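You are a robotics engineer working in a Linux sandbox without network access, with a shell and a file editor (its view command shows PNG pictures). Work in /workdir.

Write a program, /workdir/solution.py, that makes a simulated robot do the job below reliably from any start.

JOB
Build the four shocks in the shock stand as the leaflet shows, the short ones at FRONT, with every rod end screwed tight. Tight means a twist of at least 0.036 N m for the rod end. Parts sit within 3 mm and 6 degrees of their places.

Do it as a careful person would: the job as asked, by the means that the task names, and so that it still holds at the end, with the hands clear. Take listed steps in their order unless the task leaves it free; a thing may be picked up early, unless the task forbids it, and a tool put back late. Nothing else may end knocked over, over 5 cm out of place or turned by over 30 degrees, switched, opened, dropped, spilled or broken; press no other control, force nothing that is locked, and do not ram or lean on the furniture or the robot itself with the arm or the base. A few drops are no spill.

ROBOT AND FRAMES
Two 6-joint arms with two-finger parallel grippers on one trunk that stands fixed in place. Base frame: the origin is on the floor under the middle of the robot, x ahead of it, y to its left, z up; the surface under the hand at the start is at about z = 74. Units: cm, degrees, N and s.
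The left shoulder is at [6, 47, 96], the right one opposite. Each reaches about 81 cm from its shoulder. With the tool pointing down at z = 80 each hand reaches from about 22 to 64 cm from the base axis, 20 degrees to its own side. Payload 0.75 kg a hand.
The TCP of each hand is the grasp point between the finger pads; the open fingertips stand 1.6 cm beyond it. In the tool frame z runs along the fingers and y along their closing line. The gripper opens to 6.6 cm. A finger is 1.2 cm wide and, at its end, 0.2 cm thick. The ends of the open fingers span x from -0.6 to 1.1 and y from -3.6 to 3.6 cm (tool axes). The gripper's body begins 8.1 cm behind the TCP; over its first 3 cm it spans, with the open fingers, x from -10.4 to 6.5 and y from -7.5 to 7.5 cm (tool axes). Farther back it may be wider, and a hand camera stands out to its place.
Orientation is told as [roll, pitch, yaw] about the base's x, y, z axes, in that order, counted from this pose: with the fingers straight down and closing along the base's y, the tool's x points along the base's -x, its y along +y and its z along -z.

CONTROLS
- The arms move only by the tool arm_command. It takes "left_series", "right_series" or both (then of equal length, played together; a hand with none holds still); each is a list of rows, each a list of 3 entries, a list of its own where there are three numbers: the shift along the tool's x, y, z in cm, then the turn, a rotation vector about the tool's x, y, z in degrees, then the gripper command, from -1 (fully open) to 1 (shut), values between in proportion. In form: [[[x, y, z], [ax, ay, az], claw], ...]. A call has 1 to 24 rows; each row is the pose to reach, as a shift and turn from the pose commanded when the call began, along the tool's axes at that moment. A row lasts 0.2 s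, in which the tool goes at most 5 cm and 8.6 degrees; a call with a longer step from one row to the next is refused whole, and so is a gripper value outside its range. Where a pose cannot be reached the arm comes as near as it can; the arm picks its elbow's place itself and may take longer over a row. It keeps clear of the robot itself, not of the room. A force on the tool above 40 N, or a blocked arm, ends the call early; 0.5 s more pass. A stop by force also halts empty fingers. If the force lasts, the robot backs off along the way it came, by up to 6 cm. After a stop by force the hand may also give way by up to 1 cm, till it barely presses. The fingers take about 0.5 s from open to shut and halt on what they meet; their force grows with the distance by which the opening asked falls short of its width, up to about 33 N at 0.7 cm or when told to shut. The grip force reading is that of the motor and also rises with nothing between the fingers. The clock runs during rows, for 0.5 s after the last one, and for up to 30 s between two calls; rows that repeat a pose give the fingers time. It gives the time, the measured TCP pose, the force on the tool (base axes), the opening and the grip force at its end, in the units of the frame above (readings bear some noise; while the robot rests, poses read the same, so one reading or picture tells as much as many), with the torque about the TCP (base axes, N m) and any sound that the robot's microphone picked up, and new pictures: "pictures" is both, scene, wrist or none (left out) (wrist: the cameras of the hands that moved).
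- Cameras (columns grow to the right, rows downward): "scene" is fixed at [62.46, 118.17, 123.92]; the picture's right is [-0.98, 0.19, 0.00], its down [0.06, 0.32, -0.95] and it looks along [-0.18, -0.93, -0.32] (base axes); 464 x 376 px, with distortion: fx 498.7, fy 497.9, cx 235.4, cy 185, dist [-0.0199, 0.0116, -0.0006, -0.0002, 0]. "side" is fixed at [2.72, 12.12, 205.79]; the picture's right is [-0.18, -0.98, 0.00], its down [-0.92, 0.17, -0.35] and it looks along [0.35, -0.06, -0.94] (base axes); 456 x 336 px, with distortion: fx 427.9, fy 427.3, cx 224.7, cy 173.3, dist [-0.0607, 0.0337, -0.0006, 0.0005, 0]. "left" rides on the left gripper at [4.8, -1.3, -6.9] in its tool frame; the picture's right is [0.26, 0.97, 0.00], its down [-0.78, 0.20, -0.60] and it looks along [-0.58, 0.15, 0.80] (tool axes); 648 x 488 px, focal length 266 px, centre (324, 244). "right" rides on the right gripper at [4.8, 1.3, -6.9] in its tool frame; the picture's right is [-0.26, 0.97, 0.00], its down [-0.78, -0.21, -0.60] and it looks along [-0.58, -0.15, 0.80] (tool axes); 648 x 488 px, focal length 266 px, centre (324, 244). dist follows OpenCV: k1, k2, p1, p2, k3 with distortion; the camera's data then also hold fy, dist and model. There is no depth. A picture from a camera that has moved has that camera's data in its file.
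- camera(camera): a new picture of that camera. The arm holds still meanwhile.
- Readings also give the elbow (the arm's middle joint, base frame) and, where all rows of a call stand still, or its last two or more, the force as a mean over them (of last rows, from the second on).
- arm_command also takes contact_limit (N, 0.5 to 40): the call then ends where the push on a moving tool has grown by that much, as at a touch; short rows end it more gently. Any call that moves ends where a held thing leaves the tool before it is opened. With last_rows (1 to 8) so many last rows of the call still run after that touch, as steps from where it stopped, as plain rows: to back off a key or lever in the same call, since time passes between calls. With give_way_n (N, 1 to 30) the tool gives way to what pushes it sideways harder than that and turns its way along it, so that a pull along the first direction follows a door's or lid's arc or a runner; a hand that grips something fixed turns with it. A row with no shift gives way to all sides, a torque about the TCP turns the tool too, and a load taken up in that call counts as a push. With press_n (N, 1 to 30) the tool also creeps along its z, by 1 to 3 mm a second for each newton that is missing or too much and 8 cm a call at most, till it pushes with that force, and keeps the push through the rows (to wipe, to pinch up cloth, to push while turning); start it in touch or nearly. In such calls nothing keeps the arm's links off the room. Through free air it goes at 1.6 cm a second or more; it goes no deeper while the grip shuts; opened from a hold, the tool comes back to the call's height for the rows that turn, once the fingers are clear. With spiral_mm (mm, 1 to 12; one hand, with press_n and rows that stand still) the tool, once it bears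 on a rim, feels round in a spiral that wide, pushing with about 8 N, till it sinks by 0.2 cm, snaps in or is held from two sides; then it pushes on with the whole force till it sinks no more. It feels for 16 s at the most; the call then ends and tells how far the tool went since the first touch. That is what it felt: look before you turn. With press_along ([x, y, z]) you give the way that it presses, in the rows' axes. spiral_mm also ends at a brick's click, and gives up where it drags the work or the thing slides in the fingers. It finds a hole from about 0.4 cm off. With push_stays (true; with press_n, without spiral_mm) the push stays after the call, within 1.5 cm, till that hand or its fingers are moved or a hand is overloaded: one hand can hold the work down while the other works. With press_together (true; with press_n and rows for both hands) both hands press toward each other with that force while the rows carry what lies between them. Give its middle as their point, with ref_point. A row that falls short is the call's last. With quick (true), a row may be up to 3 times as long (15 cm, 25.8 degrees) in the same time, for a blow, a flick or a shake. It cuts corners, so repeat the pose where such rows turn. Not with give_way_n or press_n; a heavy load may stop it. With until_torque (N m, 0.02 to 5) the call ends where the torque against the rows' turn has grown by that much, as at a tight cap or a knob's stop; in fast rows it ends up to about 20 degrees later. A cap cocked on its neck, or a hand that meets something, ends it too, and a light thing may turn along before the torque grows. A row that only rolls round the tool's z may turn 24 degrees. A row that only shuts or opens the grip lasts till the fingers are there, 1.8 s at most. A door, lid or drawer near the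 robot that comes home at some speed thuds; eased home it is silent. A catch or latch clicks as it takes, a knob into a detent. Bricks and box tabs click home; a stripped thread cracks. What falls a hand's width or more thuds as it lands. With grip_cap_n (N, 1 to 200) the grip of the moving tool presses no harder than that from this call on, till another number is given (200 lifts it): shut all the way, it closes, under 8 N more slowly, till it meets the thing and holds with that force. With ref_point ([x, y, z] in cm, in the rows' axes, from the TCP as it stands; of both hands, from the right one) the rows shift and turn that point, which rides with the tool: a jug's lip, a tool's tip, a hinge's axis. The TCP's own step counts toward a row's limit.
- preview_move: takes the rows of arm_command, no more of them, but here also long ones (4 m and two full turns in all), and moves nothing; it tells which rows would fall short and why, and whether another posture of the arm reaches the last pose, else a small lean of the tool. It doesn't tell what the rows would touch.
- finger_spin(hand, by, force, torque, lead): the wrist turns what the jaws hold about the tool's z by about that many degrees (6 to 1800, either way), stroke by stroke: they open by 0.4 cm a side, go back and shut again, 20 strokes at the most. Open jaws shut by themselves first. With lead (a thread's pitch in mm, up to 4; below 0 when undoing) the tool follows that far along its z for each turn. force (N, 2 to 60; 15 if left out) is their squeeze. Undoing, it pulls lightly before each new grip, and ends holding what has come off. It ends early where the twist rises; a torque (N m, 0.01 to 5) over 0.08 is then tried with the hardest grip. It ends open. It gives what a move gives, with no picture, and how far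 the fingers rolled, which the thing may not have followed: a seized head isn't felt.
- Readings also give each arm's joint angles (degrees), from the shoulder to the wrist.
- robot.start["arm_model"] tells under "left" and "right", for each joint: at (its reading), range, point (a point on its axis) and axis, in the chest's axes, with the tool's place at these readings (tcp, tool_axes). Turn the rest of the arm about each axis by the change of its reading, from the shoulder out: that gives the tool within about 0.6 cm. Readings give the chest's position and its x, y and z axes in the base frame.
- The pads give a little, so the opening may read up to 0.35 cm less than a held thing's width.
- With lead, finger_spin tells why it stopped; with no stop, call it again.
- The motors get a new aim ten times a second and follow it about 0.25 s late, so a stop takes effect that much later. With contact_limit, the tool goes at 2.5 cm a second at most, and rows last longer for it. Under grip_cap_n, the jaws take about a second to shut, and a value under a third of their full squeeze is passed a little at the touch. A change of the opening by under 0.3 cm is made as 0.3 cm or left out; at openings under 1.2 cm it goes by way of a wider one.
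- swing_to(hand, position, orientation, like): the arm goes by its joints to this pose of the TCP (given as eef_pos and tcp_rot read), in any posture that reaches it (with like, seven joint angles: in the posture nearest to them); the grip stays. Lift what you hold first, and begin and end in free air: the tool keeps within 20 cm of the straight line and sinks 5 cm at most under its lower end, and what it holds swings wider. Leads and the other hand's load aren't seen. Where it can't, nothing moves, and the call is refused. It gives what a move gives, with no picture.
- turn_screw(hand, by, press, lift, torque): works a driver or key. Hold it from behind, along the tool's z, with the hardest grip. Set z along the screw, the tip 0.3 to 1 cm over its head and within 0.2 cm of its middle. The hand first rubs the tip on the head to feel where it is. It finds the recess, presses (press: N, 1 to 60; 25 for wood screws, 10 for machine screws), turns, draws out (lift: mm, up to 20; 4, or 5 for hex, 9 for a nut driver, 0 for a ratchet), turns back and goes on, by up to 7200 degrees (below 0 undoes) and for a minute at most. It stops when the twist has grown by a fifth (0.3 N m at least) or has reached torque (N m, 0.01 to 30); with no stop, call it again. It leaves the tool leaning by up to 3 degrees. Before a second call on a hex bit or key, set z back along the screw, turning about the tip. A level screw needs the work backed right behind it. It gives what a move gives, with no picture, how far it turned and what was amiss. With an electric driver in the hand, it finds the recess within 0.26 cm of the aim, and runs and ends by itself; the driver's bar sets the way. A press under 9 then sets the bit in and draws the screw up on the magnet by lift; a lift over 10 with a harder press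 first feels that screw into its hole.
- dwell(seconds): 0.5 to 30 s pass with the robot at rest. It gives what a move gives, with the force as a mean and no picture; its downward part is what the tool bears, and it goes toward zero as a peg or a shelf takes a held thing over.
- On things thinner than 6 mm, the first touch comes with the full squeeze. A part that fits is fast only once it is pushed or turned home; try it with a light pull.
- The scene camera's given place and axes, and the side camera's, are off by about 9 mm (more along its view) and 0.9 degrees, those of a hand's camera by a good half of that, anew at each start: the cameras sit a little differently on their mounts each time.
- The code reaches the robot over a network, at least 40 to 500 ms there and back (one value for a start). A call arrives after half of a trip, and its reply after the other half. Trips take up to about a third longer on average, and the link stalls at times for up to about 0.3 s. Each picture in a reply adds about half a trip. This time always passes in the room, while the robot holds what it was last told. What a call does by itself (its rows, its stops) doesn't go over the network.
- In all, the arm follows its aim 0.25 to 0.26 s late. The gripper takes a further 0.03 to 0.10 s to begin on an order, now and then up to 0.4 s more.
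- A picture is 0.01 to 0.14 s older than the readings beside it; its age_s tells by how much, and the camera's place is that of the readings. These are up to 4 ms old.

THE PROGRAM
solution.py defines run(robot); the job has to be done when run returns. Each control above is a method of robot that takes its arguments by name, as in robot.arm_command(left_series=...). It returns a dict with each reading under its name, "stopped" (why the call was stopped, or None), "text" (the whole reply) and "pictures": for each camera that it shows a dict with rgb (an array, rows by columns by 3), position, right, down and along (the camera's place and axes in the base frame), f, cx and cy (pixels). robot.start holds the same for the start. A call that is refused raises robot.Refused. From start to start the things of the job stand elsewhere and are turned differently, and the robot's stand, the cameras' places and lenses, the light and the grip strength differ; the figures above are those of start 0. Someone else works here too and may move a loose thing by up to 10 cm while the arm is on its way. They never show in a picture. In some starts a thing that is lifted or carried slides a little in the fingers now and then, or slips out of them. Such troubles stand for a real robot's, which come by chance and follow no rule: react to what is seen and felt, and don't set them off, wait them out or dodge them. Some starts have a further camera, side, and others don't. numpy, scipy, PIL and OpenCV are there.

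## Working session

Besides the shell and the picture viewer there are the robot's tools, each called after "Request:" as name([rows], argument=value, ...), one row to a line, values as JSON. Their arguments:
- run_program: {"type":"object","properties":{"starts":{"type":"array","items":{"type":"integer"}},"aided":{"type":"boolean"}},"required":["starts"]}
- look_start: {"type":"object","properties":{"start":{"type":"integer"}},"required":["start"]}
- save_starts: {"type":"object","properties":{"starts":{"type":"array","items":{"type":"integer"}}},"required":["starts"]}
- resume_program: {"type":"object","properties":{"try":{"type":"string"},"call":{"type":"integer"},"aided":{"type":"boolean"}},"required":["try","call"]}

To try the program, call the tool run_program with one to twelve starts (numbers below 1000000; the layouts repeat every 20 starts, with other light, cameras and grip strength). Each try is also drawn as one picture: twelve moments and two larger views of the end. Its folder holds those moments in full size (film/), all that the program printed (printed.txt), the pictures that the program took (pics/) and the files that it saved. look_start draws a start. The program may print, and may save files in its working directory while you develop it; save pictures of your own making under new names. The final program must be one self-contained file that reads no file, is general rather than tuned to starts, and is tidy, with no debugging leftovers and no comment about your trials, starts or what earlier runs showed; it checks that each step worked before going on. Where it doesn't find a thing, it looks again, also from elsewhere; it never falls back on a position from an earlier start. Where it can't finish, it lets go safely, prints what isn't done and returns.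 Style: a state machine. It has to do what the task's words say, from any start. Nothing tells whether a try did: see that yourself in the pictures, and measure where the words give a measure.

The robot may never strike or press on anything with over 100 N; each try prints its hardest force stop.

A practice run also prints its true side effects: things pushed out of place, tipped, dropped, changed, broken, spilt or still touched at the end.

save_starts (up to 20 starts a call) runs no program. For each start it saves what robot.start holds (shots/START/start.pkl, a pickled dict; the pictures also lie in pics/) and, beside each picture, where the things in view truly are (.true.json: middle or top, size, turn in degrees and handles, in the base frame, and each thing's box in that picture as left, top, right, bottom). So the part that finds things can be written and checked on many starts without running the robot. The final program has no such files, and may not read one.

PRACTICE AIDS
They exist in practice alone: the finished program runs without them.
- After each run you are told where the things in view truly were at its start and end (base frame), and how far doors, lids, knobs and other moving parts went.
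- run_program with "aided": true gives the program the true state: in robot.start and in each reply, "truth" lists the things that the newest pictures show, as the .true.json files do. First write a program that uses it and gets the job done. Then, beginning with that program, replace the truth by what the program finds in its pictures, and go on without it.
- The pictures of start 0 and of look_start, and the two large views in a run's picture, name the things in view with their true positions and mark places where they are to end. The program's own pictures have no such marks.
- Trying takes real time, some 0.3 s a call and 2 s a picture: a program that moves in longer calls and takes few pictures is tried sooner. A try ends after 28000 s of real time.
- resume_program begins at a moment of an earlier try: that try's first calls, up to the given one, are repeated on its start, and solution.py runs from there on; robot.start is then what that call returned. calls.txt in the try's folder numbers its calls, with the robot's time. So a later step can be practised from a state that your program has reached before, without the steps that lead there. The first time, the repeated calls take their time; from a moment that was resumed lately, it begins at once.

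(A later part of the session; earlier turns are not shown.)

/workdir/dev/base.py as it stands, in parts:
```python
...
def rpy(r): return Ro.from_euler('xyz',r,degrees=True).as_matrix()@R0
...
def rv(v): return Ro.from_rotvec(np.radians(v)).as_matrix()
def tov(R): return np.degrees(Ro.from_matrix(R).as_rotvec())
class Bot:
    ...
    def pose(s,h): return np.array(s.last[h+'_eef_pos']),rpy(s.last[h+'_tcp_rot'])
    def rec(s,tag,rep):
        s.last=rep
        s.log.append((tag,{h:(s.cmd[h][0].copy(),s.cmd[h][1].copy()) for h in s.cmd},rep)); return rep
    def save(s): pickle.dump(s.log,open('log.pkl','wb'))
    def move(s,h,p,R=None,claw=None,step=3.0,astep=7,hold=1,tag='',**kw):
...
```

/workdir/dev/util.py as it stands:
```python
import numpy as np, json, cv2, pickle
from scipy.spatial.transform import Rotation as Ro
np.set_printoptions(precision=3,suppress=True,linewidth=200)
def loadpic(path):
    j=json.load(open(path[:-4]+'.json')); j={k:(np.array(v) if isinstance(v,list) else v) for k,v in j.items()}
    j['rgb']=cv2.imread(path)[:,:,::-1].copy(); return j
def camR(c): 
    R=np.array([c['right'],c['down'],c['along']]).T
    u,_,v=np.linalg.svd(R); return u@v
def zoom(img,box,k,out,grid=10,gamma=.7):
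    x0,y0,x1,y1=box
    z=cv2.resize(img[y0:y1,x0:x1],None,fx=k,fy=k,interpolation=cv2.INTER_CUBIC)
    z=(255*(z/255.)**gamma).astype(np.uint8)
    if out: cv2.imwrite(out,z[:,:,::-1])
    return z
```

```bash
cd /workdir; python3 - <<'E'
import sys; sys.path.insert(0,'/workdir/dev')
from util import *; from kin0 import fk; from base import rpy,tov
L=pickle.load(open('runs/002_start0/log.pkl','rb'))
M=L[0][2]['arm_model']
print(L[-1][2].keys(), L[-2][2].keys())
for tag,cmd,r in L:
    if 'left_eef_pos' in r: last=r
    for h,c in r['pictures'].items():
        if h in M:
            r=last
            p,R=fk(M[h],np.array([0,0,96]),r[h+'_joint angles']); Rr=rpy(r[h+'_tcp_rot']); pr=np.array(r[h+'_eef_pos'])
            print(h,r[h+'_joint angles'],pr-p,tov(R.T@Rr),'cam',Rr.T@(c['position']-pr),tov(Rr.T@camR(c)))
E
```

```text
dict_keys(['stopped', 'text', 'taken', 'truth', 'pictures']) dict_keys(['stopped', 'text', 't', 'left_eef_pos', 'left_tcp_rot', 'left_contact_force', 'left_torque', 'left_opening', 'left_finger_force', 'left_joint angles', 'left_elbow', 'right_eef_pos', 'right_tcp_rot', 'right_contact_force', 'right_torque', 'right_opening', 'right_finger_force', 'right_joint angles', 'right_elbow', "left joints allow a turn about the tool's z of", 'chest position', 'chest axes', 'truth', 'pictures'])
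right [54.8, 29.7, 0.0, 60.6, 0.1, 91.0, 54.4] [ 0.037  0.017 -0.004] [-0.003 -0.098 -0.052] cam [ 4.697  1.239 -7.056] [-25.647 -33.391 100.844]
left [26.9, 15.2, 0.0, 82.8, 0.0, 83.3, 26.7] [ 0.002 -0.01   0.05 ] [ 0.089 -0.012 -0.05 ] cam [ 4.82  -1.308 -6.86 ] [-31.155 -24.08   72.491]
right [54.8, 29.7, 0.0, 60.6, 0.1, 90.8, 54.4] [ 0.006 -0.009 -0.022] [ 0.059  0.018 -0.053] cam [ 4.697  1.241 -7.064] [-25.665 -33.385 100.856]
right [54.8, 29.7, 0.0, 60.7, 0.2, 90.8, 54.3] [0.045 0.009 0.029] [-0.064 -0.021  0.047] cam [ 4.729  1.254 -7.033] [-25.654 -33.485 100.83 ]
right [54.8, 29.7, 0.0, 60.5, 0.0, 90.9, 54.3] [-0.002 -0.02   0.035] [ 0.001 -0.     0.048] cam [ 4.694  1.282 -7.012] [-25.659 -33.44  100.831]
right [54.8, 29.7, 0.0, 60.6, 0.0, 90.7, 54.3] [-0.012  0.002  0.048] [-0.017  0.058  0.047] cam [ 4.664  1.234 -7.029] [-25.712 -33.424 100.84 ]
right [54.8, 29.7, 0.0, 60.6, 0.0, 91.1, 54.4] [0.008 0.016 0.015] [-0.043  0.025 -0.056] cam [ 4.689  1.247 -7.05 ] [-25.733 -33.428 100.843]
right [51.0, 41.1, 0.0, 54.2, 0.1, 84.6, 50.6] [-0.    -0.014  0.031] [ 0.037  0.026 -0.058] cam [ 4.721  1.275 -7.038] [-25.728 -33.427 100.828]
right [47.8, 51.4, 0.0, 47.8, 0.1, 81.1, 47.9] [-0.063  0.009 -0.064] [ 0.04   0.065 -0.065] cam [ 4.709  1.247 -7.03 ] [-25.544 -33.469 100.776]
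right [47.8, 53.2, 0.0, 51.4, 0.2, 76.1, 47.9] [-0.021  0.014 -0.049] [ 0.007  0.026 -0.1  ] cam [ 4.696  1.263 -7.06 ] [-25.665 -33.457 100.8  ]
right [45.0, 45.9, 0.0, 64.8, 0.3, 69.4, 44.5] [-0.015 -0.018 -0.013] [ 0.026 -0.029  0.046] cam [ 4.658  1.257 -7.052] [-25.61  -33.424 100.799]
right [50.4, 65.9, 0.0, 26.4, 0.0, 87.9, 50.4] [-0.033 -0.015 -0.02 ] [ 0.042  0.112 -0.049] cam [ 4.782  1.168 -6.247] [-25.267 -33.512 100.745]
right [45.0, 15.0, 0.0, 110.5, 0.0, 54.2, 44.8] [-0.029  0.035  0.023] [ 0.008  0.052 -0.049] cam [ 4.691  1.261 -7.062] [-25.722 -33.419 100.877]
right [45.0, 20.1, 0.0, 112.2, -0.1, 47.7, 44.9] [-0.029  0.001 -0.007] [ 0.044 -0.008 -0.082] cam [ 4.683  1.264 -7.05 ] [-25.636 -33.447 100.846]
right [62.1, 57.9, 0.0, 45.7, 0.2, 76.6, 62.0] [0.004 0.046 0.019] [ 0.009 -0.025  0.005] cam [ 4.685  1.268 -7.086] [-25.79  -33.37  100.799]
left [33.7, 31.5, 0.0, 65.1, -0.1, 83.5, 33.9] [ 0.013 -0.013  0.   ] [ 0.041 -0.078  0.033] cam [ 4.793 -1.311 -6.901] [-31.129 -23.903  72.463]
left [33.7, 33.6, 0.0, 71.8, 0.2, 74.9, 33.4] [-0.026 -0.005 -0.006] [ 0.007 -0.007 -0.003] cam [ 4.822 -1.267 -6.885] [-31.144 -23.911  72.49 ]
left [28.8, 28.3, 0.0, 80.5, 0.0, 71.0, 28.5] [-0.006  0.009 -0.043] [ 0.007  0.025 -0.056] cam [ 4.811 -1.299 -6.895] [-31.144 -24.004  72.502]
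left [48.8, 18.5, 0.0, 114.1, -50.5, 33.8, 88.9] [-0.009 -0.015 -0.035] [0.07  0.073 0.023] cam [ 4.86  -1.325 -6.883] [-31.181 -24.033  72.423]
left [53.8, 25.2, 0.0, 121.3, -91.1, 38.4, 133.0] [-0.025 -0.013  0.012] [ 0.027  0.042 -0.059] cam [ 4.824 -1.282 -6.908] [-31.168 -23.981  72.403]
```

```bash
cd /workdir; cat > dev/kin.py <<'E'
import numpy as np
from scipy.spatial.transform import Rotation as Ro
def rotv(v): return Ro.from_rotvec(v).as_matrix()
class Kin:
    def __init__(s,m,chest):
        idx=[0,1,3,4,5,6]
        s.at=np.radians(np.array(m['at'])[idx]); s.pt=np.array(m['point'])[idx]+chest
        s.ax=np.array(m['axis'])[idx]; s.ax/=np.linalg.norm(s.ax,axis=1)[:,None]
        s.p=np.array(m['tcp'])+chest; u,_,v=np.linalg.svd(np.array(m['tool_axes']).T); s.R=u@v
        s.rng=np.radians(np.array(m['range'])[idx])
    def fk(s,q,jac=False):
        R=np.eye(3);t=np.zeros(3);A=[];O=[]
        for j in range(6):
            A.append(R@s.ax[j]);O.append(R@s.pt[j]+t)
            Q=rotv(s.ax[j]*(q[j]-s.at[j])); t=t+R@(s.pt[j]-Q@s.pt[j]); R=R@Q
        p=R@s.p+t; R=R@s.R
        if not jac: return p,R
        A=np.array(A);O=np.array(O)
        return p,R,np.vstack([np.cross(A,p-O).T,A.T])
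    def ik(s,p,R,q):
        q=np.array(q,float)
        for i in range(30):
            a,A,J=s.fk(q,True); e=np.r_[p-a,Ro.from_matrix(R@A.T).as_rotvec()]
            if np.abs(e).max()<1e-7: break
            q+=np.linalg.lstsq(J,e,rcond=None)[0].clip(-.2,.2)
        return q
E
python3 - <<'E'
import sys; sys.path.insert(0,'/workdir/dev')
from util import *; from kin import *; from base import rpy,tov
np.set_printoptions(precision=2)
L=pickle.load(open('runs/002_start0/log.pkl','rb'))
M=L[0][2]['arm_model']; K={h:Kin(M[h],np.array([0,0,96])) for h in M}
h='right'
D=[];T=[]
for tag,cmd,r in L:
    if 'left_eef_pos' not in r: continue
    if 'right joints allow a turn about the tool\'s z of' not in r: continue
    q=np.radians(np.array(r[h+'_joint angles'])[[0,1,3,4,5,6]])
    qc=K[h].ik(*cmd[h],q); p,R,J=K[h].fk(q,True)
    tau=J.T@np.r_[np.array(r[h+'_contact_force'])/100,r[h+'_torque']]
    D.append(np.degrees(qc-q));T.append(tau)
    print(np.degrees(q),np.degrees(qc-q),tau)
D=np.array(D);T=np.array(T)
for j in range(6):
    a=np.polyfit(D[:,j],T[:,j],1); print(j,a,np.std(T[:,j]-np.polyval(a,D[:,j])))
E
```

```text
[54.8 29.7 60.6  0.1 90.8 54.4] [ 0.01  0.04 -0.05 -0.08  0.16 -0.05] [ 0.58 -0.79 -1.32  0.19 -0.71  0.04]
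[54.8 29.7 60.6  0.1 90.8 54.4] [ 0.01  0.04 -0.05 -0.08  0.16 -0.05] [ 0.21 -0.35 -1.14  0.05 -0.81  0.05]
[54.8 29.7 60.7  0.2 90.8 54.3] [ 0.01  0.04 -0.15 -0.18  0.16  0.05] [ 0.28 -0.01 -0.23  0.04 -0.2   0.02]
[54.8 29.7 60.5  0.  90.9 54.3] [0.01 0.04 0.05 0.02 0.06 0.05] [ 0.18 -0.76 -1.27  0.12 -0.66 -0.02]
[54.8 29.7 60.6  0.  90.7 54.3] [ 0.01  0.04 -0.05  0.02  0.26  0.05] [-0.2  -1.4  -2.47 -0.17 -1.44  0.01]
[54.8 29.7 60.6  0.  91.1 54.4] [ 0.01  0.04 -0.05  0.02 -0.14 -0.05] [-0.15  0.61  1.47  0.    0.92 -0.  ]
[54.8 29.7 60.5  0.1 91.1 54.3] [ 0.01  0.04  0.05 -0.08 -0.14  0.05] [0.1  0.23 0.72 0.   0.56 0.05]
[51.1 40.4 54.8  0.1 84.9 51.3] [-0.09  0.58 -0.48 -0.07 -0.18 -0.34] [0.01 1.05 3.39 0.03 2.75 0.11]
[51.1 40.5 54.7  0.1 84.9 51.3] [-0.09  0.48 -0.38 -0.07 -0.18 -0.34] [0.14 1.47 3.37 0.11 2.53 0.1 ]
[51.1 41.  54.4  0.1 84.7 51.1] [-0.23  0.51 -0.5  -0.14 -0.15 -0.47] [0.37 1.5  3.45 0.13 2.51 0.07]
[51.  41.1 54.2  0.1 84.6 50.6] [-0.24  0.4  -0.37 -0.22 -0.03 -0.18] [0.72 0.62 2.37 0.4  2.04 0.1 ]
[47.9 50.  48.6  0.1 81.8 47.9] [-0.04  0.65 -0.72 -0.07 -0.3  -0.09] [-0.01  1.26  3.36  0.02  2.84  0.09]
[47.8 50.  48.5  0.1 81.8 47.9] [ 0.06  0.65 -0.62 -0.07 -0.3  -0.09] [0.43 1.55 3.54 0.16 2.86 0.08]
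[47.8 51.4 46.5  0.1 82.2 47.9] [ 0.07 -0.06  0.66 -0.15 -0.88 -0.17] [0.38 1.77 3.84 0.11 3.04 0.06]
[47.8 51.4 47.8  0.1 81.1 47.9] [ 0.08 -0.79  0.6  -0.23 -0.36 -0.25] [-0.31 -0.48 -2.78 -0.03 -2.58  0.02]
[47.8 52.6 50.5  0.1 76.6 47.9] [ 0.06  0.42  0.59 -0.07 -0.69 -0.09] [ 0.08 -0.61  0.63 -0.05  1.   -0.03]
[47.8 52.6 50.5  0.1 76.6 47.9] [ 0.06  0.42  0.59 -0.07 -0.69 -0.09] [-0.3  -0.79  0.3  -0.17  0.74 -0.01]
[47.8 52.8 51.4  0.1 75.2 47.9] [ 0.07  0.61  0.38 -0.12 -0.01 -0.17] [ 0.06 -2.09 -1.33  0.   -0.2   0.02]
[47.8 53.2 51.4  0.2 76.1 47.9] [ 0.06  0.4   0.08 -0.26 -0.17 -0.27] [ 0.21  0.99  2.94  0.08  2.36 -0.02]
[45.1 47.2 64.2  0.2 69.4 45.2] [-0.1  -1.3   0.64 -0.17 -0.12 -0.26] [ 0.04 -0.14 -3.14  0.02 -2.6   0.05]
[45.1 47.2 64.3  0.2 69.3 45.2] [-0.1  -1.3   0.54 -0.17 -0.02 -0.26] [ 0.24 -0.17 -3.13  0.05 -2.57  0.04]
[45.1 46.  64.7  0.3 69.5 44.5] [-0.23 -1.34  0.62 -0.49 -0.23  0.19] [ 0.02 -0.06 -2.54  0.11 -2.16  0.04]
[45.  45.9 64.8  0.3 69.4 44.5] [-0.2  -1.28  0.59 -0.72 -0.38  0.6 ] [ 0.52  0.1  -2.38  0.25 -2.04 -0.  ]
[50.3 64.4 28.3  0.  87.5 50. ] [ 0.14  0.53 -0.65  0.03 -0.06  0.39] [ 0.02  2.14  3.46 -0.02  3.29 -0.08]
[50.3 64.5 28.2  0.  87.5 50. ] [ 0.14  0.43 -0.55  0.03 -0.06  0.39] [ 0.1   1.73  3.22 -0.01  3.23 -0.11]
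[50.3 65.8 25.8  0.  88.5 50.2] [ 0.29 -0.47  1.46  0.02 -1.2   0.54] [ 0.14  1.5   2.94 -0.01  3.14 -0.13]
[50.4 65.9 26.4  0.  87.9 50.4] [ 0.3  -1.56  2.92  0.01 -1.82  0.45] [-0.63 -1.3  -1.85 -0.25 -1.68 -0.08]
[ 45.1  16.2 108.9   0.6  55.1  44.7] [-0.1  -0.77  1.02 -0.56 -0.42  0.23] [-0.02  0.18 -2.21  0.01 -1.43  0.06]
[ 45.1  16.2 108.9   0.6  55.1  44.7] [-0.1  -0.77  1.02 -0.56 -0.42  0.23] [ 0.23  0.29 -2.1   0.11 -1.39  0.05]
[ 45.1  15.7 109.6  -0.2  54.9  44.8] [-0.16 -1.03  1.29 -0.37 -0.64  0.42] [ 0.03  0.37 -2.33 -0.02 -1.58 -0.06]
[ 45.   15.  110.5   0.   54.2  44.8] [-0.14 -0.61  0.68 -0.4  -0.24  0.55] [ 0.35  0.13 -2.07  0.11 -1.37 -0.05]
[ 45.   19.8 111.3   0.3  48.2  44.9] [-0.    0.39  0.64 -0.26 -0.3   0.02] [-0.3  -0.6  -0.5  -0.08  0.01  0.05]
[ 45.   19.8 111.3   0.3  48.2  44.9] [-0.    0.39  0.64 -0.26 -0.3   0.02] [ 0.1  -1.03 -0.57  0.06  0.08  0.06]
[ 45.   20.1 111.9   0.3  47.7  44.9] [-0.04  0.54  0.67 -0.55 -0.1   0.08] [ 0.01 -0.74 -0.63  0.01 -0.02  0.02]
[ 45.   20.1 112.2  -0.1  47.7  44.9] [-0.09  0.6   0.44 -0.44 -0.03  0.13] [-0.11 -1.12 -1.02 -0.02 -0.16 -0.  ]
[62.1 57.4 46.  -0.2 76.7 61.9] [ 0.    0.3  -0.17  0.24 -0.22  0.14] [-0.55  1.08  3.24 -0.22  2.78 -0.09]
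[62.1 57.5 45.9 -0.2 76.7 61.9] [ 0.    0.2  -0.07  0.24 -0.22  0.14] [-0.11  0.7   3.06 -0.06  2.81 -0.1 ]
[62.1 57.7 45.9  0.1 76.6 62. ] [-0.07  0.21 -0.01  0.22 -0.47  0.1 ] [-0.01  0.68  2.53 -0.13  2.34 -0.11]
[62.1 57.9 45.7  0.2 76.6 62. ] [-0.15  0.09  0.1   0.03 -0.5   0.15] [ 0.72  1.74  3.9   0.12  3.17 -0.08]
[57.5 31.  67.2  0.2 82.  57.7] [-0.31 -0.98  0.49  0.03  0.2  -0.29] [ 0.49  0.29 -2.35  0.29 -2.22  0.1 ]
0 [-1.1   0.07] 0.26122537500346577
1 [0.29 0.26] 0.9976415149708366
2 [-1.98  0.94] 2.046467187226388
3 [-0.2  0. ] 0.11872810988018373
4 [-0.57  0.32] 1.9872038376542112
5 [-0.17  0.01] 0.0496239585399932
```

```bash
cd /workdir; cat >> dev/base.py <<'E'
def Rz(a): return rv([0,0,a])
def Ry(a): return rv([0,a,0])
def lean(az,tilt,roll=0): return Rz(az)@Ry(180-tilt)@Rz(roll)
class AK:
    def __init__(s,h): s.s=1 if h=='right' else -1; s.S=np.array([6,-47.*s.s,96]); s.L1=30.586;s.L2=30.003;s.L3=19.975;s.al=11.21
    def fk(s,q):
        A=Rz(s.s*q[0]); R=A@Ry(q[1]+q[2])@Rz(s.s*q[3])@Ry(q[4])@Rz(s.s*q[5])
        return s.S+A@(Ry(q[1]+s.al)[:,2]*s.L1+Ry(q[1]+q[2])[:,2]*s.L2)+R[:,2]*s.L3,R
    def ik(s,p,R):
        w=p-R[:,2]*s.L3-s.S; d=np.linalg.norm(w); c=(d*d-s.L1**2-s.L2**2)/(2*s.L1*s.L2)
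        if abs(c)>=1: return None
        b=np.arccos(c); az=np.degrees(np.arctan2(w[1],w[0]))
        q1=np.degrees(np.arctan2(np.hypot(w[0],w[1]),w[2])-np.arctan2(s.L2*np.sin(b),s.L1+s.L2*c))-s.al; q2=np.degrees(b)+s.al
        W=(Rz(az)@Ry(q1+q2)).T@R
        return np.array([s.s*az,q1,q2,s.s*np.degrees(np.arctan2(W[1,2],W[0,2])),np.degrees(np.arccos(W[2,2])),s.s*np.degrees(np.arctan2(W[2,1],-W[2,0]))])
    def ok(s,p,R):
        q=s.ik(p,R)
        return q is not None and q[1]<68 and q[2]>38 and abs(q[3])<170 and 15<q[4]<120 and abs(q[5])<170
    def az(s,p): return np.degrees(np.arctan2(p[1]-s.S[1],p[0]-s.S[0]))
KK={h:AK(h) for h in ('left','right')}
def qmeas(b,h): return KK[h].ik(*b.pose(h))
def jmove(b,h,qs,claw=None,tag='',**kw):
    if claw is not None: b.claw[h]=claw
    a,A=b.cmd[h]; P=[KK[h].fk(q) for q in qs]
    rep=b.r.arm_command(**{h+'_series':[[(A.T@(q-a)).tolist(),tov(A.T@Q).tolist(),float(b.claw[h])] for q,Q in P]},**kw)
    b.cmd[h]=P[-1]; b.rec(tag,rep)
    if rep['stopped']: print('STOP',rep['stopped'])
    return rep
E
python3 - <<'E'
s=open('/workdir/dev/base.py').read()
s=s.replace("        s.last=rep\n","        if 't' in rep: s.last=rep\n")
open('/workdir/dev/base.py','w').write(s)
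E
cat > dev/e2.py <<'E'
import time
def run(robot):
    b=Bot(robot); b.rec('start',robot.start); h='right'; K=KK[h]
    t0=time.time()
    p=np.array([44,-10,93.]); b.move(h,p,lean(K.az(p),15))
    q0=K.ik(*b.cmd[h]); print(q0,b.last[h+'_joint angles'],qmeas(b,h))
    for j in range(6):
        seq=list(np.arange(0,2.1,.25))+list(np.arange(1.75,-2.1,-.25))+list(np.arange(-1.75,0.1,.25))
        for d in seq:
            q=q0.copy(); q[j]+=d; jmove(b,h,[q],tag='sweep%d'%j)
    print('time',time.time()-t0)
    for i in range(5):
        b.rec('dwell',robot.dwell(seconds=2)); print(qmeas(b,h)-q0)
    rng=np.random.default_rng(0)
    for i in range(12):
        q=q0+rng.normal(size=6)*2
        jmove(b,h,[(q+K.ik(*b.cmd[h]))/2,q],tag='pre'); e0=qmeas(b,h)-q
        n=12
        A=np.array([.4,1.2,1,.7,.7,.7])
        jmove(b,h,[q+A*(-1)**k*(1-k/n) for k in range(n+1)],tag='dither'); print(e0,qmeas(b,h)-q)
    print('time',time.time()-t0)
    b.save()
E
cat dev/base.py dev/e2.py > solution.py
```

```text
(no output)
```

Request:
run_program(starts=[0,4])

```text
start 0: the program ran to its end; ended at 289 s after 228 calls; force stops 0; side effects: none; picture: runs/003_start0/film.png
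truly, at the start (base frame, cm): short damper middle [51.5, 16.2, 80.4], turned -90.0 degrees; spring collar middle [35.0, 35.7, 74.4], turned -95.0 degrees; short spring middle [57.3, -14.5, 77.0], turned 55.0 degrees; spring cup middle [33.5, 6.9, 75.3], turned -90.0 degrees; short damper middle [51.5, 27.2, 80.4], turned -65.0 degrees; spring collar middle [33.5, 20.4, 75.3], turned -90.0 degrees; short spring middle [37.5, -22.5, 77.9], turned 45.0 degrees; spring cup middle [30.0, 1.3, 75.3], turned 36.0 degrees; long damper middle [51.5, 10.7, 81.2], turned -110.0 degrees; spring collar middle [33.5, 14.6, 75.3], turned -90.0 degrees; long spring middle [38.8, -27.4, 78.7], turned 71.0 degrees; spring cup middle [39.6, -16.2, 75.3], turned 1.0 degrees; long damper middle [51.5, 21.7, 81.2], turned -80.0 degrees; spring collar middle [42.5, 39.4, 74.4], turned -126.0 degrees; long spring middle [46.7, -30.3, 78.7], turned -114.0 degrees; spring cup middle [42.7, -20.5, 75.3], turned -87.0 degrees
truly, at the end (base frame, cm): short damper middle [51.5, 16.2, 80.4], turned -90.0 degrees; spring collar middle [35.0, 35.7, 74.4], turned -95.0 degrees; short spring middle [57.3, -14.5, 77.0], turned 55.0 degrees; spring cup middle [33.5, 6.9, 75.3], turned -90.0 degrees; short damper middle [51.5, 27.2, 80.4], turned -65.0 degrees; spring collar middle [33.5, 20.4, 75.3], turned -90.0 degrees; short spring middle [37.5, -22.5, 77.9], turned 45.0 degrees; spring cup middle [30.0, 1.3, 75.3], turned 36.0 degrees; long damper middle [51.5, 10.7, 81.2], turned -110.0 degrees; spring collar middle [33.5, 14.6, 75.3], turned -90.0 degrees; long spring middle [38.8, -27.4, 78.7], turned 71.0 degrees; spring cup middle [39.6, -16.2, 75.3], turned 1.0 degrees; long damper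 middle [51.5, 21.7, 81.2], turned -80.0 degrees; spring collar middle [42.5, 39.4, 74.4], turned -126.0 degrees; long spring middle [46.7, -30.3, 78.7], turned -114.0 degrees; spring cup middle [42.7, -20.5, 75.3], turned -87.0 degrees
[44.236 26.923 78.073  0.    60.003 -0.   ] [44.3, 27.8, 0.0, 77.7, -0.1, 60.4, 0.1] [44.257 27.822 77.693 -0.016 60.384  0.063]
time 247.59526944160461
[-0.084 -0.04   0.163  0.306 -0.222 -0.394]
[-0.076 -0.049  0.198  0.304 -0.247 -0.385]
[-0.068 -0.063  0.221  0.301 -0.257 -0.375]
[-0.059 -0.077  0.244  0.299 -0.266 -0.366]
[-0.059 -0.077  0.244  0.299 -0.266 -0.366]
[-0.292  0.233 -0.156  0.285  0.076 -0.692] [ 0.02   0.219  0.452  0.458 -0.325 -0.193]
[-0.294 -0.567  0.903  0.338 -0.085  0.239] [-0.202  0.087  0.308  0.347  0.14  -0.168]
[-0.33   0.715  0.711  0.42   0.072 -0.111] [-0.021  0.306  0.769  0.359 -0.373  0.132]
[ 0.08  -0.725 -0.035  0.127  0.116 -0.505] [-0.22   0.043  0.326  0.403  0.065 -0.253]
[-0.408  1.298  0.118  0.816  0.102  0.024] [ 0.107  0.423  0.352  0.477  0.038 -0.171]
[ 0.076  0.981 -0.259  0.154 -0.027 -0.457] [-0.135  0.592  0.453  0.392 -0.26  -0.203]
[-0.309  0.394 -0.371  0.07   0.087 -0.414] [-0.211  0.302  0.284  0.495 -0.012 -0.348]
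[ 0.057 -0.229 -0.109  0.24   0.233 -0.118] [ 0.009  0.386 -0.184  0.377  0.185 -0.122]
[-0.236 -0.539 -0.471  0.178  0.514  0.478] [-0.234  0.24  -0.03   0.242 -0.131 -0.314]
[-0.21   1.103 -0.159  0.275  0.296  0.002] [-0.179  0.619 -0.019  0.371 -0.052 -0.317]
[-0.22   0.731  0.091  0.621 -0.429 -0.524] [-0.007  0.317  0.22   0.289 -0.343  0.043]
[ 0.038 -0.171 -0.092  0.204  0.369 -0.04 ] [ 0.044  0.372  0.056  0.271 -0.215  0.068]
time 316.74804854393005

start 4: the program ran to its end; ended at 235 s after 228 calls; force stops 0; side effects: none; picture: runs/003_start4/film.png
truly, at the start (base frame, cm): short damper middle [51.5, 11.2, 80.4], turned -90.0 degrees; spring collar middle [33.5, 21.2, 75.3], turned -90.0 degrees; short spring middle [58.0, -12.6, 75.3], turned -46.0 degrees; spring cup middle [41.5, -25.9, 75.3], turned -53.0 degrees; short damper middle [51.5, 22.2, 80.4], turned -65.0 degrees; spring collar middle [29.9, 14.9, 75.3], turned 178.0 degrees; short spring middle [29.2, -22.1, 77.9], turned -67.0 degrees; spring cup middle [33.5, -3.9, 75.3], turned -90.0 degrees; long damper middle [51.5, 5.7, 81.2], turned -110.0 degrees; spring collar middle [33.5, 9.6, 75.3], turned -90.0 degrees; long spring middle [39.8, -44.1, 77.8], turned 50.0 degrees; spring cup middle [29.1, -13.6, 75.3], turned -93.0 degrees; long damper middle [51.5, 16.7, 81.2], turned -80.0 degrees; spring collar middle [41.0, 21.2, 75.3], turned -90.0 degrees; long spring middle [52.4, -38.6, 78.7], turned -76.0 degrees; spring cup middle [33.5, -15.5, 75.3], turned -90.0 degrees
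truly, at the end (base frame, cm): short damper middle [51.5, 11.2, 80.4], turned -90.0 degrees; spring collar middle [33.5, 21.2, 75.3], turned -90.0 degrees; short spring middle [58.0, -12.6, 75.3], turned -46.0 degrees; spring cup middle [41.5, -25.9, 75.3], turned -53.0 degrees; short damper middle [51.5, 22.2, 80.4], turned -65.0 degrees; spring collar middle [29.9, 14.9, 75.3], turned 178.0 degrees; short spring middle [29.2, -22.1, 77.9], turned -67.0 degrees; spring cup middle [33.5, -3.9, 75.3], turned -90.0 degrees; long damper middle [51.5, 5.7, 81.2], turned -110.0 degrees; spring collar middle [33.5, 9.6, 75.3], turned -90.0 degrees; long spring middle [39.8, -44.1, 77.8], turned 50.0 degrees; spring cup middle [29.1, -13.6, 75.3], turned -93.0 degrees; long damper middle [51.5, 16.7, 81.2], turned -80.0 degrees; spring collar middle [41.0, 21.2, 75.3], turned -90.0 degrees; long spring middle [52.4, -38.6, 78.7], turned -76.0 degrees; spring cup middle [33.5, -15.5, 75.3], turned -90.0 degrees
[44.236 26.923 78.073  0.    60.003 -0.   ] [44.1, 27.0, 0.0, 77.6, 0.5, 60.9, -0.2] [44.028 27.008 77.63   0.536 60.862 -0.137]
time 207.8780059814453
[-0.055  0.381 -0.342  0.494  0.465 -0.746]
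[-0.055  0.342 -0.279  0.496  0.342 -0.748]
[-0.053  0.355 -0.302  0.466  0.35  -0.634]
[-0.045  0.364 -0.335  0.464  0.375 -0.624]
[-0.053  0.378 -0.359  0.466  0.384 -0.634]
[-0.341  0.661 -0.879  0.442  0.568 -0.526] [-0.145  0.675 -0.195  0.538  0.263 -0.096]
[-0.244 -0.211  0.424  0.412  0.142  0.337] [-0.186  0.726 -0.094  0.423  0.107 -0.096]
[ 0.029  1.292  0.303  0.509  0.205 -0.104] [ 0.004  0.894 -0.174  0.696  0.585 -0.034]
[-0.115 -0.464 -0.223  0.332  0.237 -0.503] [-0.112  0.397  0.211  0.526 -0.174 -0.321]
[-0.395  1.119  0.62   0.639 -0.023 -0.064] [-0.181  0.54  -0.193  0.16  -0.036 -0.089]
[ 0.097  1.139 -0.538  0.119  0.192 -0.317] [ 0.05   0.928  0.002  0.569 -0.052 -0.105]
[-0.324  0.785 -0.653  0.085  0.671 -0.299] [-0.189  0.757 -0.192  0.355  0.306 -0.133]
[-0.312 -0.341  0.387  0.503 -0.065 -0.402] [-0.225  0.51  -0.339  0.226  0.627 -0.284]
[-0.268 -0.091 -0.442  0.307  0.534  0.383] [-0.201  0.405 -0.815  0.293  0.499 -0.033]
[-0.034  1.358 -0.367  0.31   0.352 -0.136] [-0.022  0.86  -0.119  0.526  0.003 -0.151]
[-0.427  1.132 -0.347  0.844  0.013 -0.645] [-0.054  0.729 -0.366  0.664  0.433 -0.291]
[-0.181 -0.13  -0.189  0.831  0.601 -0.579] [-0.015  0.487 -0.295  0.536  0.511 -0.168]
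time 270.39507508277893
```

```bash
cd /workdir; ls runs; cat runs/*start4/printed.txt
```

```text
002_start0
003_start0
003_start4
[44.236 26.923 78.073  0.    60.003 -0.   ] [44.1, 27.0, 0.0, 77.6, 0.5, 60.9, -0.2] [44.028 27.008 77.63   0.536 60.862 -0.137]
time 207.8780059814453
[-0.055  0.381 -0.342  0.494  0.465 -0.746]
[-0.055  0.342 -0.279  0.496  0.342 -0.748]
[-0.053  0.355 -0.302  0.466  0.35  -0.634]
[-0.045  0.364 -0.335  0.464  0.375 -0.624]
[-0.053  0.378 -0.359  0.466  0.384 -0.634]
[-0.341  0.661 -0.879  0.442  0.568 -0.526] [-0.145  0.675 -0.195  0.538  0.263 -0.096]
[-0.244 -0.211  0.424  0.412  0.142  0.337] [-0.186  0.726 -0.094  0.423  0.107 -0.096]
[ 0.029  1.292  0.303  0.509  0.205 -0.104] [ 0.004  0.894 -0.174  0.696  0.585 -0.034]
[-0.115 -0.464 -0.223  0.332  0.237 -0.503] [-0.112  0.397  0.211  0.526 -0.174 -0.321]
[-0.395  1.119  0.62   0.639 -0.023 -0.064] [-0.181  0.54  -0.193  0.16  -0.036 -0.089]
[ 0.097  1.139 -0.538  0.119  0.192 -0.317] [ 0.05   0.928  0.002  0.569 -0.052 -0.105]
[-0.324  0.785 -0.653  0.085  0.671 -0.299] [-0.189  0.757 -0.192  0.355  0.306 -0.133]
[-0.312 -0.341  0.387  0.503 -0.065 -0.402] [-0.225  0.51  -0.339  0.226  0.627 -0.284]
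[-0.268 -0.091 -0.442  0.307  0.534  0.383] [-0.201  0.405 -0.815  0.293  0.499 -0.033]
[-0.034  1.358 -0.367  0.31   0.352 -0.136] [-0.022  0.86  -0.119  0.526  0.003 -0.151]
[-0.427  1.132 -0.347  0.844  0.013 -0.645] [-0.054  0.729 -0.366  0.664  0.433 -0.291]
[-0.181 -0.13  -0.189  0.831  0.601 -0.579] [-0.015  0.487 -0.295  0.536  0.511 -0.168]
time 270.39507508277893
```

```bash
cd /workdir; cat > dev/plot.py <<'E'
import numpy as np, cv2
COL=[(200,0,0),(0,140,0),(0,0,220),(200,0,200),(0,150,150),(120,120,0),(0,0,0),(255,128,0)]
def panel(series,title='',w=480,h=320,xl=None,yl=None,dots=True,lines=True):
    im=np.full((h,w,3),255,np.uint8)
    X=np.concatenate([np.asarray(s[0],float) for s in series]);Y=np.concatenate([np.asarray(s[1],float) for s in series])
    xl=xl or (np.nanmin(X),np.nanmax(X)+1e-9); yl=yl or (np.nanmin(Y),np.nanmax(Y)+1e-9)
    f=lambda x,y:(int(40+(x-xl[0])/(xl[1]-xl[0])*(w-50)),int(h-20-(y-yl[0])/(yl[1]-yl[0])*(h-40)))
    def ticks(a,b):
        s=10**np.floor(np.log10((b-a)/2)); s*=[1,2,5][int(np.searchsorted([8,16],(b-a)/s))]; return np.arange(np.ceil(a/s)*s,b,s)
    for t in ticks(*xl): cv2.line(im,f(t,yl[0]),f(t,yl[1]),(220,)*3); cv2.putText(im,'%g'%round(t,6),(f(t,0)[0]-8,h-5),0,.35,(0,0,0))
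    for t in ticks(*yl): cv2.line(im,f(xl[0],t),f(xl[1],t),(220,)*3); cv2.putText(im,'%g'%round(t,6),(2,f(0,t)[1]+4),0,.35,(0,0,0))
    for i,s in enumerate(series):
        P=[f(x,y) for x,y in zip(*s[:2]) if np.isfinite(x) and np.isfinite(y)]
        if lines:
            for a,b in zip(P,P[1:]): cv2.line(im,a,b,COL[i%8],1,cv2.LINE_AA)
        if dots:
            for a in P: cv2.circle(im,a,2,COL[i%8],-1)
    cv2.putText(im,title,(45,13),0,.45,(0,0,0)); return im
def grid(ps,cols,out='/workdir/v/m.png'):
    while len(ps)%cols: ps=ps+[np.full_like(ps[0],255)]
    cv2.imwrite(out,np.vstack([np.hstack(ps[i:i+cols]) for i in range(0,len(ps),cols)])[:,:,::-1])
E
python3 - <<'E'
import sys; sys.path.insert(0,'/workdir/dev')
from util import *; from base import *; from plot import *
ps=[]
Ls=[pickle.load(open(f'runs/003_start{s}/log.pkl','rb')) for s in (0,4)]
K=KK['right']
for j in range(6):
    S=[]
    for L in Ls:
        d=[(K.ik(*c['right']),K.ik(np.array(r['right_eef_pos']),rpy(r['right_tcp_rot']))) for t,c,r in L if t=='sweep%d'%j]
        d=np.array(d); S.append((d[:,0,j]-d[0,0,j],d[:,1,j]-d[0,0,j]))
    ps.append(panel(S,'joint %d'%j,xl=(-2.2,2.2),yl=(-2.5,2.5)))
for j in range(6):
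    S=[]
    for L in Ls:
        d=[(K.ik(*c['right']),K.ik(np.array(r['right_eef_pos']),rpy(r['right_tcp_rot']))) for t,c,r in L if t.startswith('sweep')]
        d=np.array(d); S.append((np.arange(len(d)),d[:,1,j]-d[:,0,j]))
    ps.append(panel(S,'err joint %d'%j,dots=False))
grid(ps,3)
E
```

```text
(no output)
```

View /workdir/v/m.png

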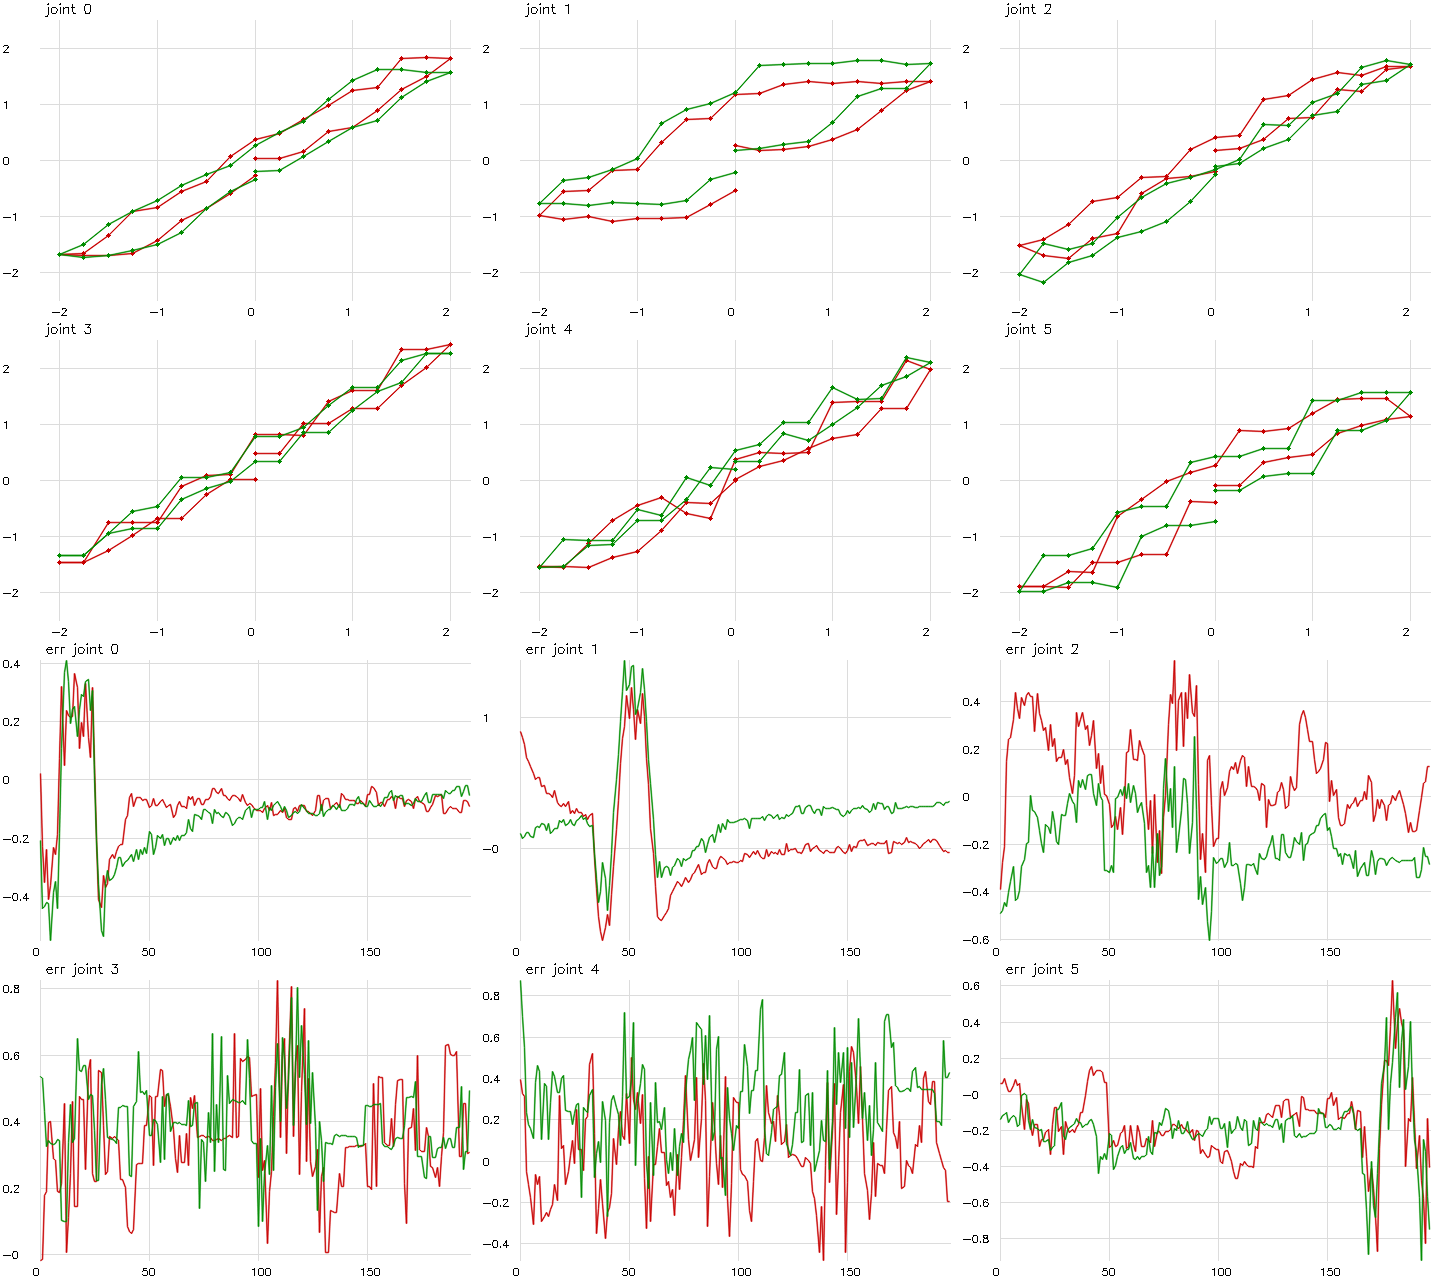

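```bash
cd /workdir; python3 - <<'E'
import sys; sys.path.insert(0,'/workdir/dev')
from util import *; from base import *; from plot import *
ps=[]
Ls=[pickle.load(open(f'runs/003_start{s}/log.pkl','rb')) for s in (0,4)]
K=KK['right']; A=Rz(44.2)
for L in Ls:
    d=np.array([A.T@(np.array(r['right_eef_pos'])-c['right'][0]) for t,c,r in L[2:]])
    ps.append(panel([(np.arange(len(d)),d[:,j]) for j in range(3)],'radial, tangential, z',w=1400,h=400,dots=False))
    d=np.array([A.T@(np.array(r['right_contact_force'])) for t,c,r in L[2:]])
    ps.append(panel([(np.arange(len(d)),d[:,j]) for j in range(3)],'F radial, tangential, z',w=1400,h=200,dots=False))
grid(ps,1)
E
```

```text
(no output)
```

View /workdir/v/m.png

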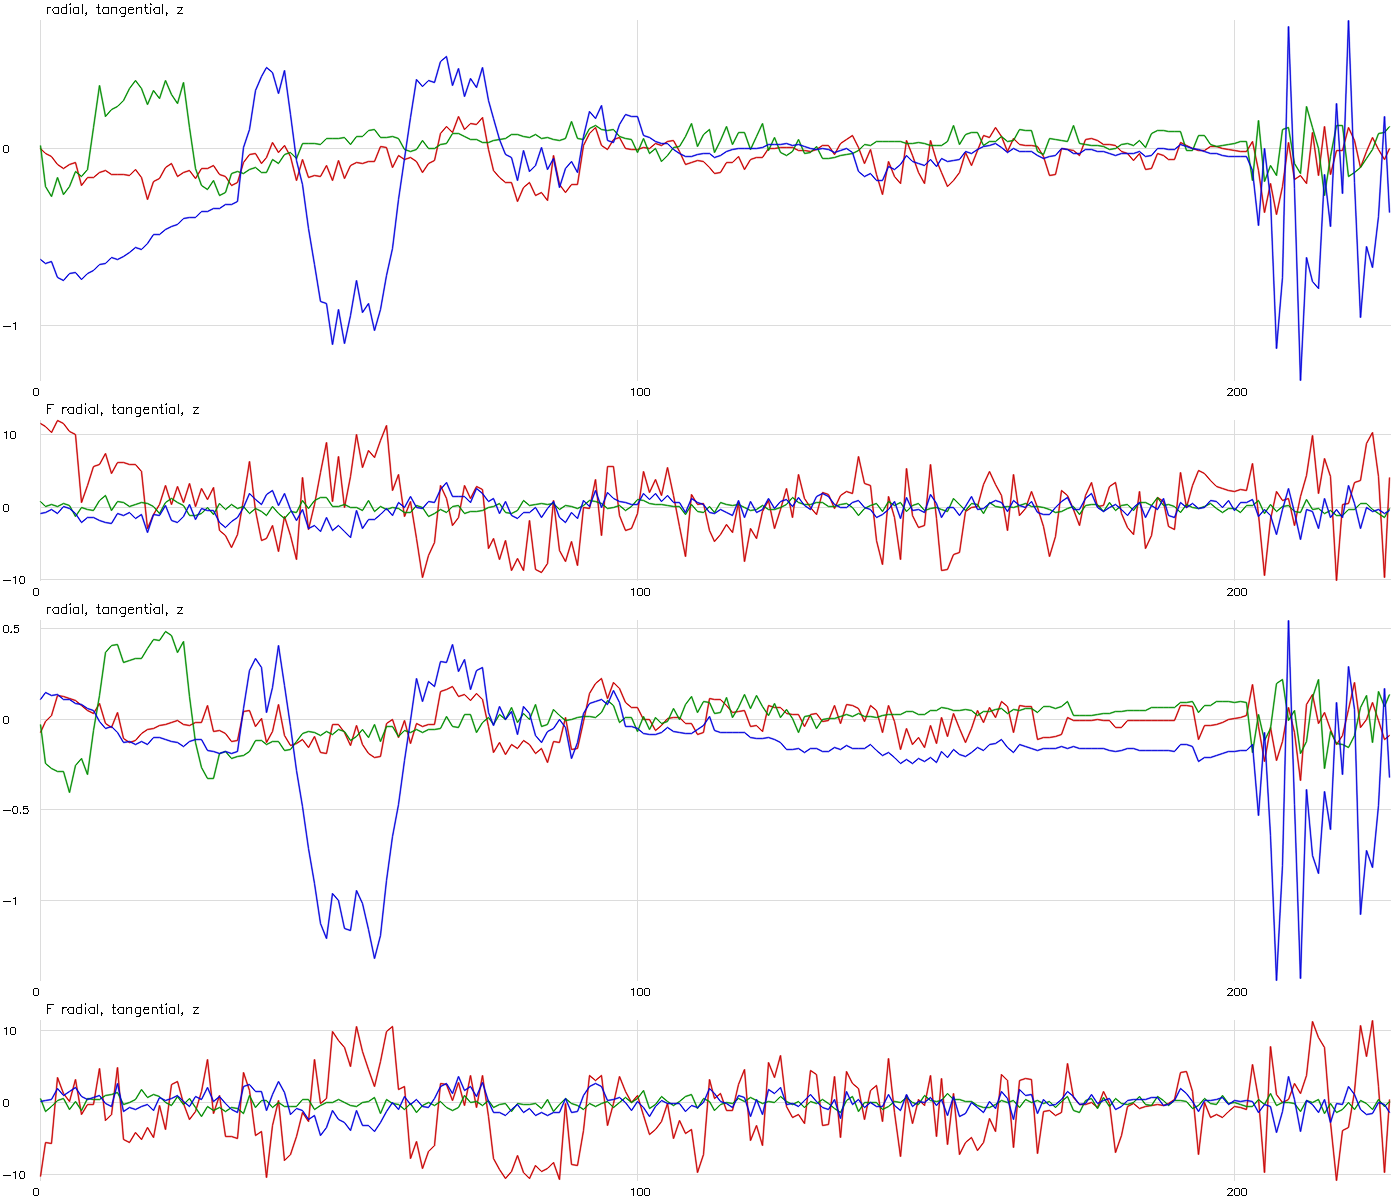

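```bash
cd /workdir; cat > dev/e3.py <<'E'
def run(robot):
    b=Bot(robot); b.rec('start',robot.start)
    rng=np.random.default_rng(1)
    d=sorted([t['centre'] for t in robot.start['truth'] if 'damper' in t['name']],key=lambda c:c[1])[0]
    C=np.array([d[0]-6,d[1]-12.9,0])
    def go(h,p,R,tag,**kw):
        q=KK[h].ik(p,R); q0=KK[h].ik(*b.cmd[h])
        n=int(max(1,np.ceil(np.abs((q-q0)/np.array([3,3,4,5,5,6])).max())))
        qs=[q0+(q-q0)*i/n for i in range(1,n+1)]+[q,q]
        while len(qs)>24: jmove(b,h,qs[:20]); qs=qs[20:]
        jmove(b,h,qs,tag=tag,**kw)
    park={'left':np.array([25,50,102.]),'right':np.array([25,-50,102.])}
    for h,o in (('right','left'),('left','right')):
        K=KK[h]
        go(o,park[o],lean(KK[o].az(park[o]),0),'park')
        n=0;tries=0
        while n<28 and tries<20000:
            tries+=1
            p=C+np.array([rng.uniform(-16,4),rng.uniform(-22,22),rng.uniform(92,103)])
            az=K.az(p)+rng.uniform(-25,25); R=lean(az,rng.uniform(0,35),rng.uniform(-70,70) if n%4 else rng.uniform(-160,160))
            if not K.ok(p,R): continue
            cam=p+R@np.array([4.8,1.3*K.s,-6.9]); v=R.T@(C+[0,0,77]-cam)
            ax=np.array([-.58,-.15*K.s,.8]); dn=np.array([-.78,-.21*K.s,-.6]); 
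            if v@ax<0 or not -0.8<(v@dn)/(v@ax)<-0.15 or abs(np.cross(dn,ax)@v/(v@ax))>.8: continue
            if (p+R@np.array([-10.4,0,-8.1]))[2]<93: continue
            go(h,p,R,'data',pictures='wrist'); n+=1
            if n%7==0:
                q=K.ik(p,R)
                for sg in (1,-1):
                    jmove(b,h,[q+sg*np.array([2,-1,-1,2,2,2])]*2+[q]*3,tag='data',pictures='wrist')
        if h=='right':
            for k,(dy,tilt,roll,z) in enumerate([(-7.2,10,40,83),(-4,15,40,82),(-7.2,20,0,82),(-2.4,20,60,84)]):
                p=C+np.array([1,dy,z]); R=lean(K.az(p),tilt,roll)
                if K.ok(p,R):
                    if k==0: go(h,p+[0,0,10],R,'')
                    go(h,p,R,'data',pictures='wrist')
            go(h,b.cmd[h][0]+[-3,-3,12],b.cmd[h][1],'')
        p=np.array([28,-K.s*25,102.]); go(h,p,lean(K.az(p),0),'')
    b.save()
E
cat dev/base.py dev/e3.py > solution.py
```

```text
(no output)
```

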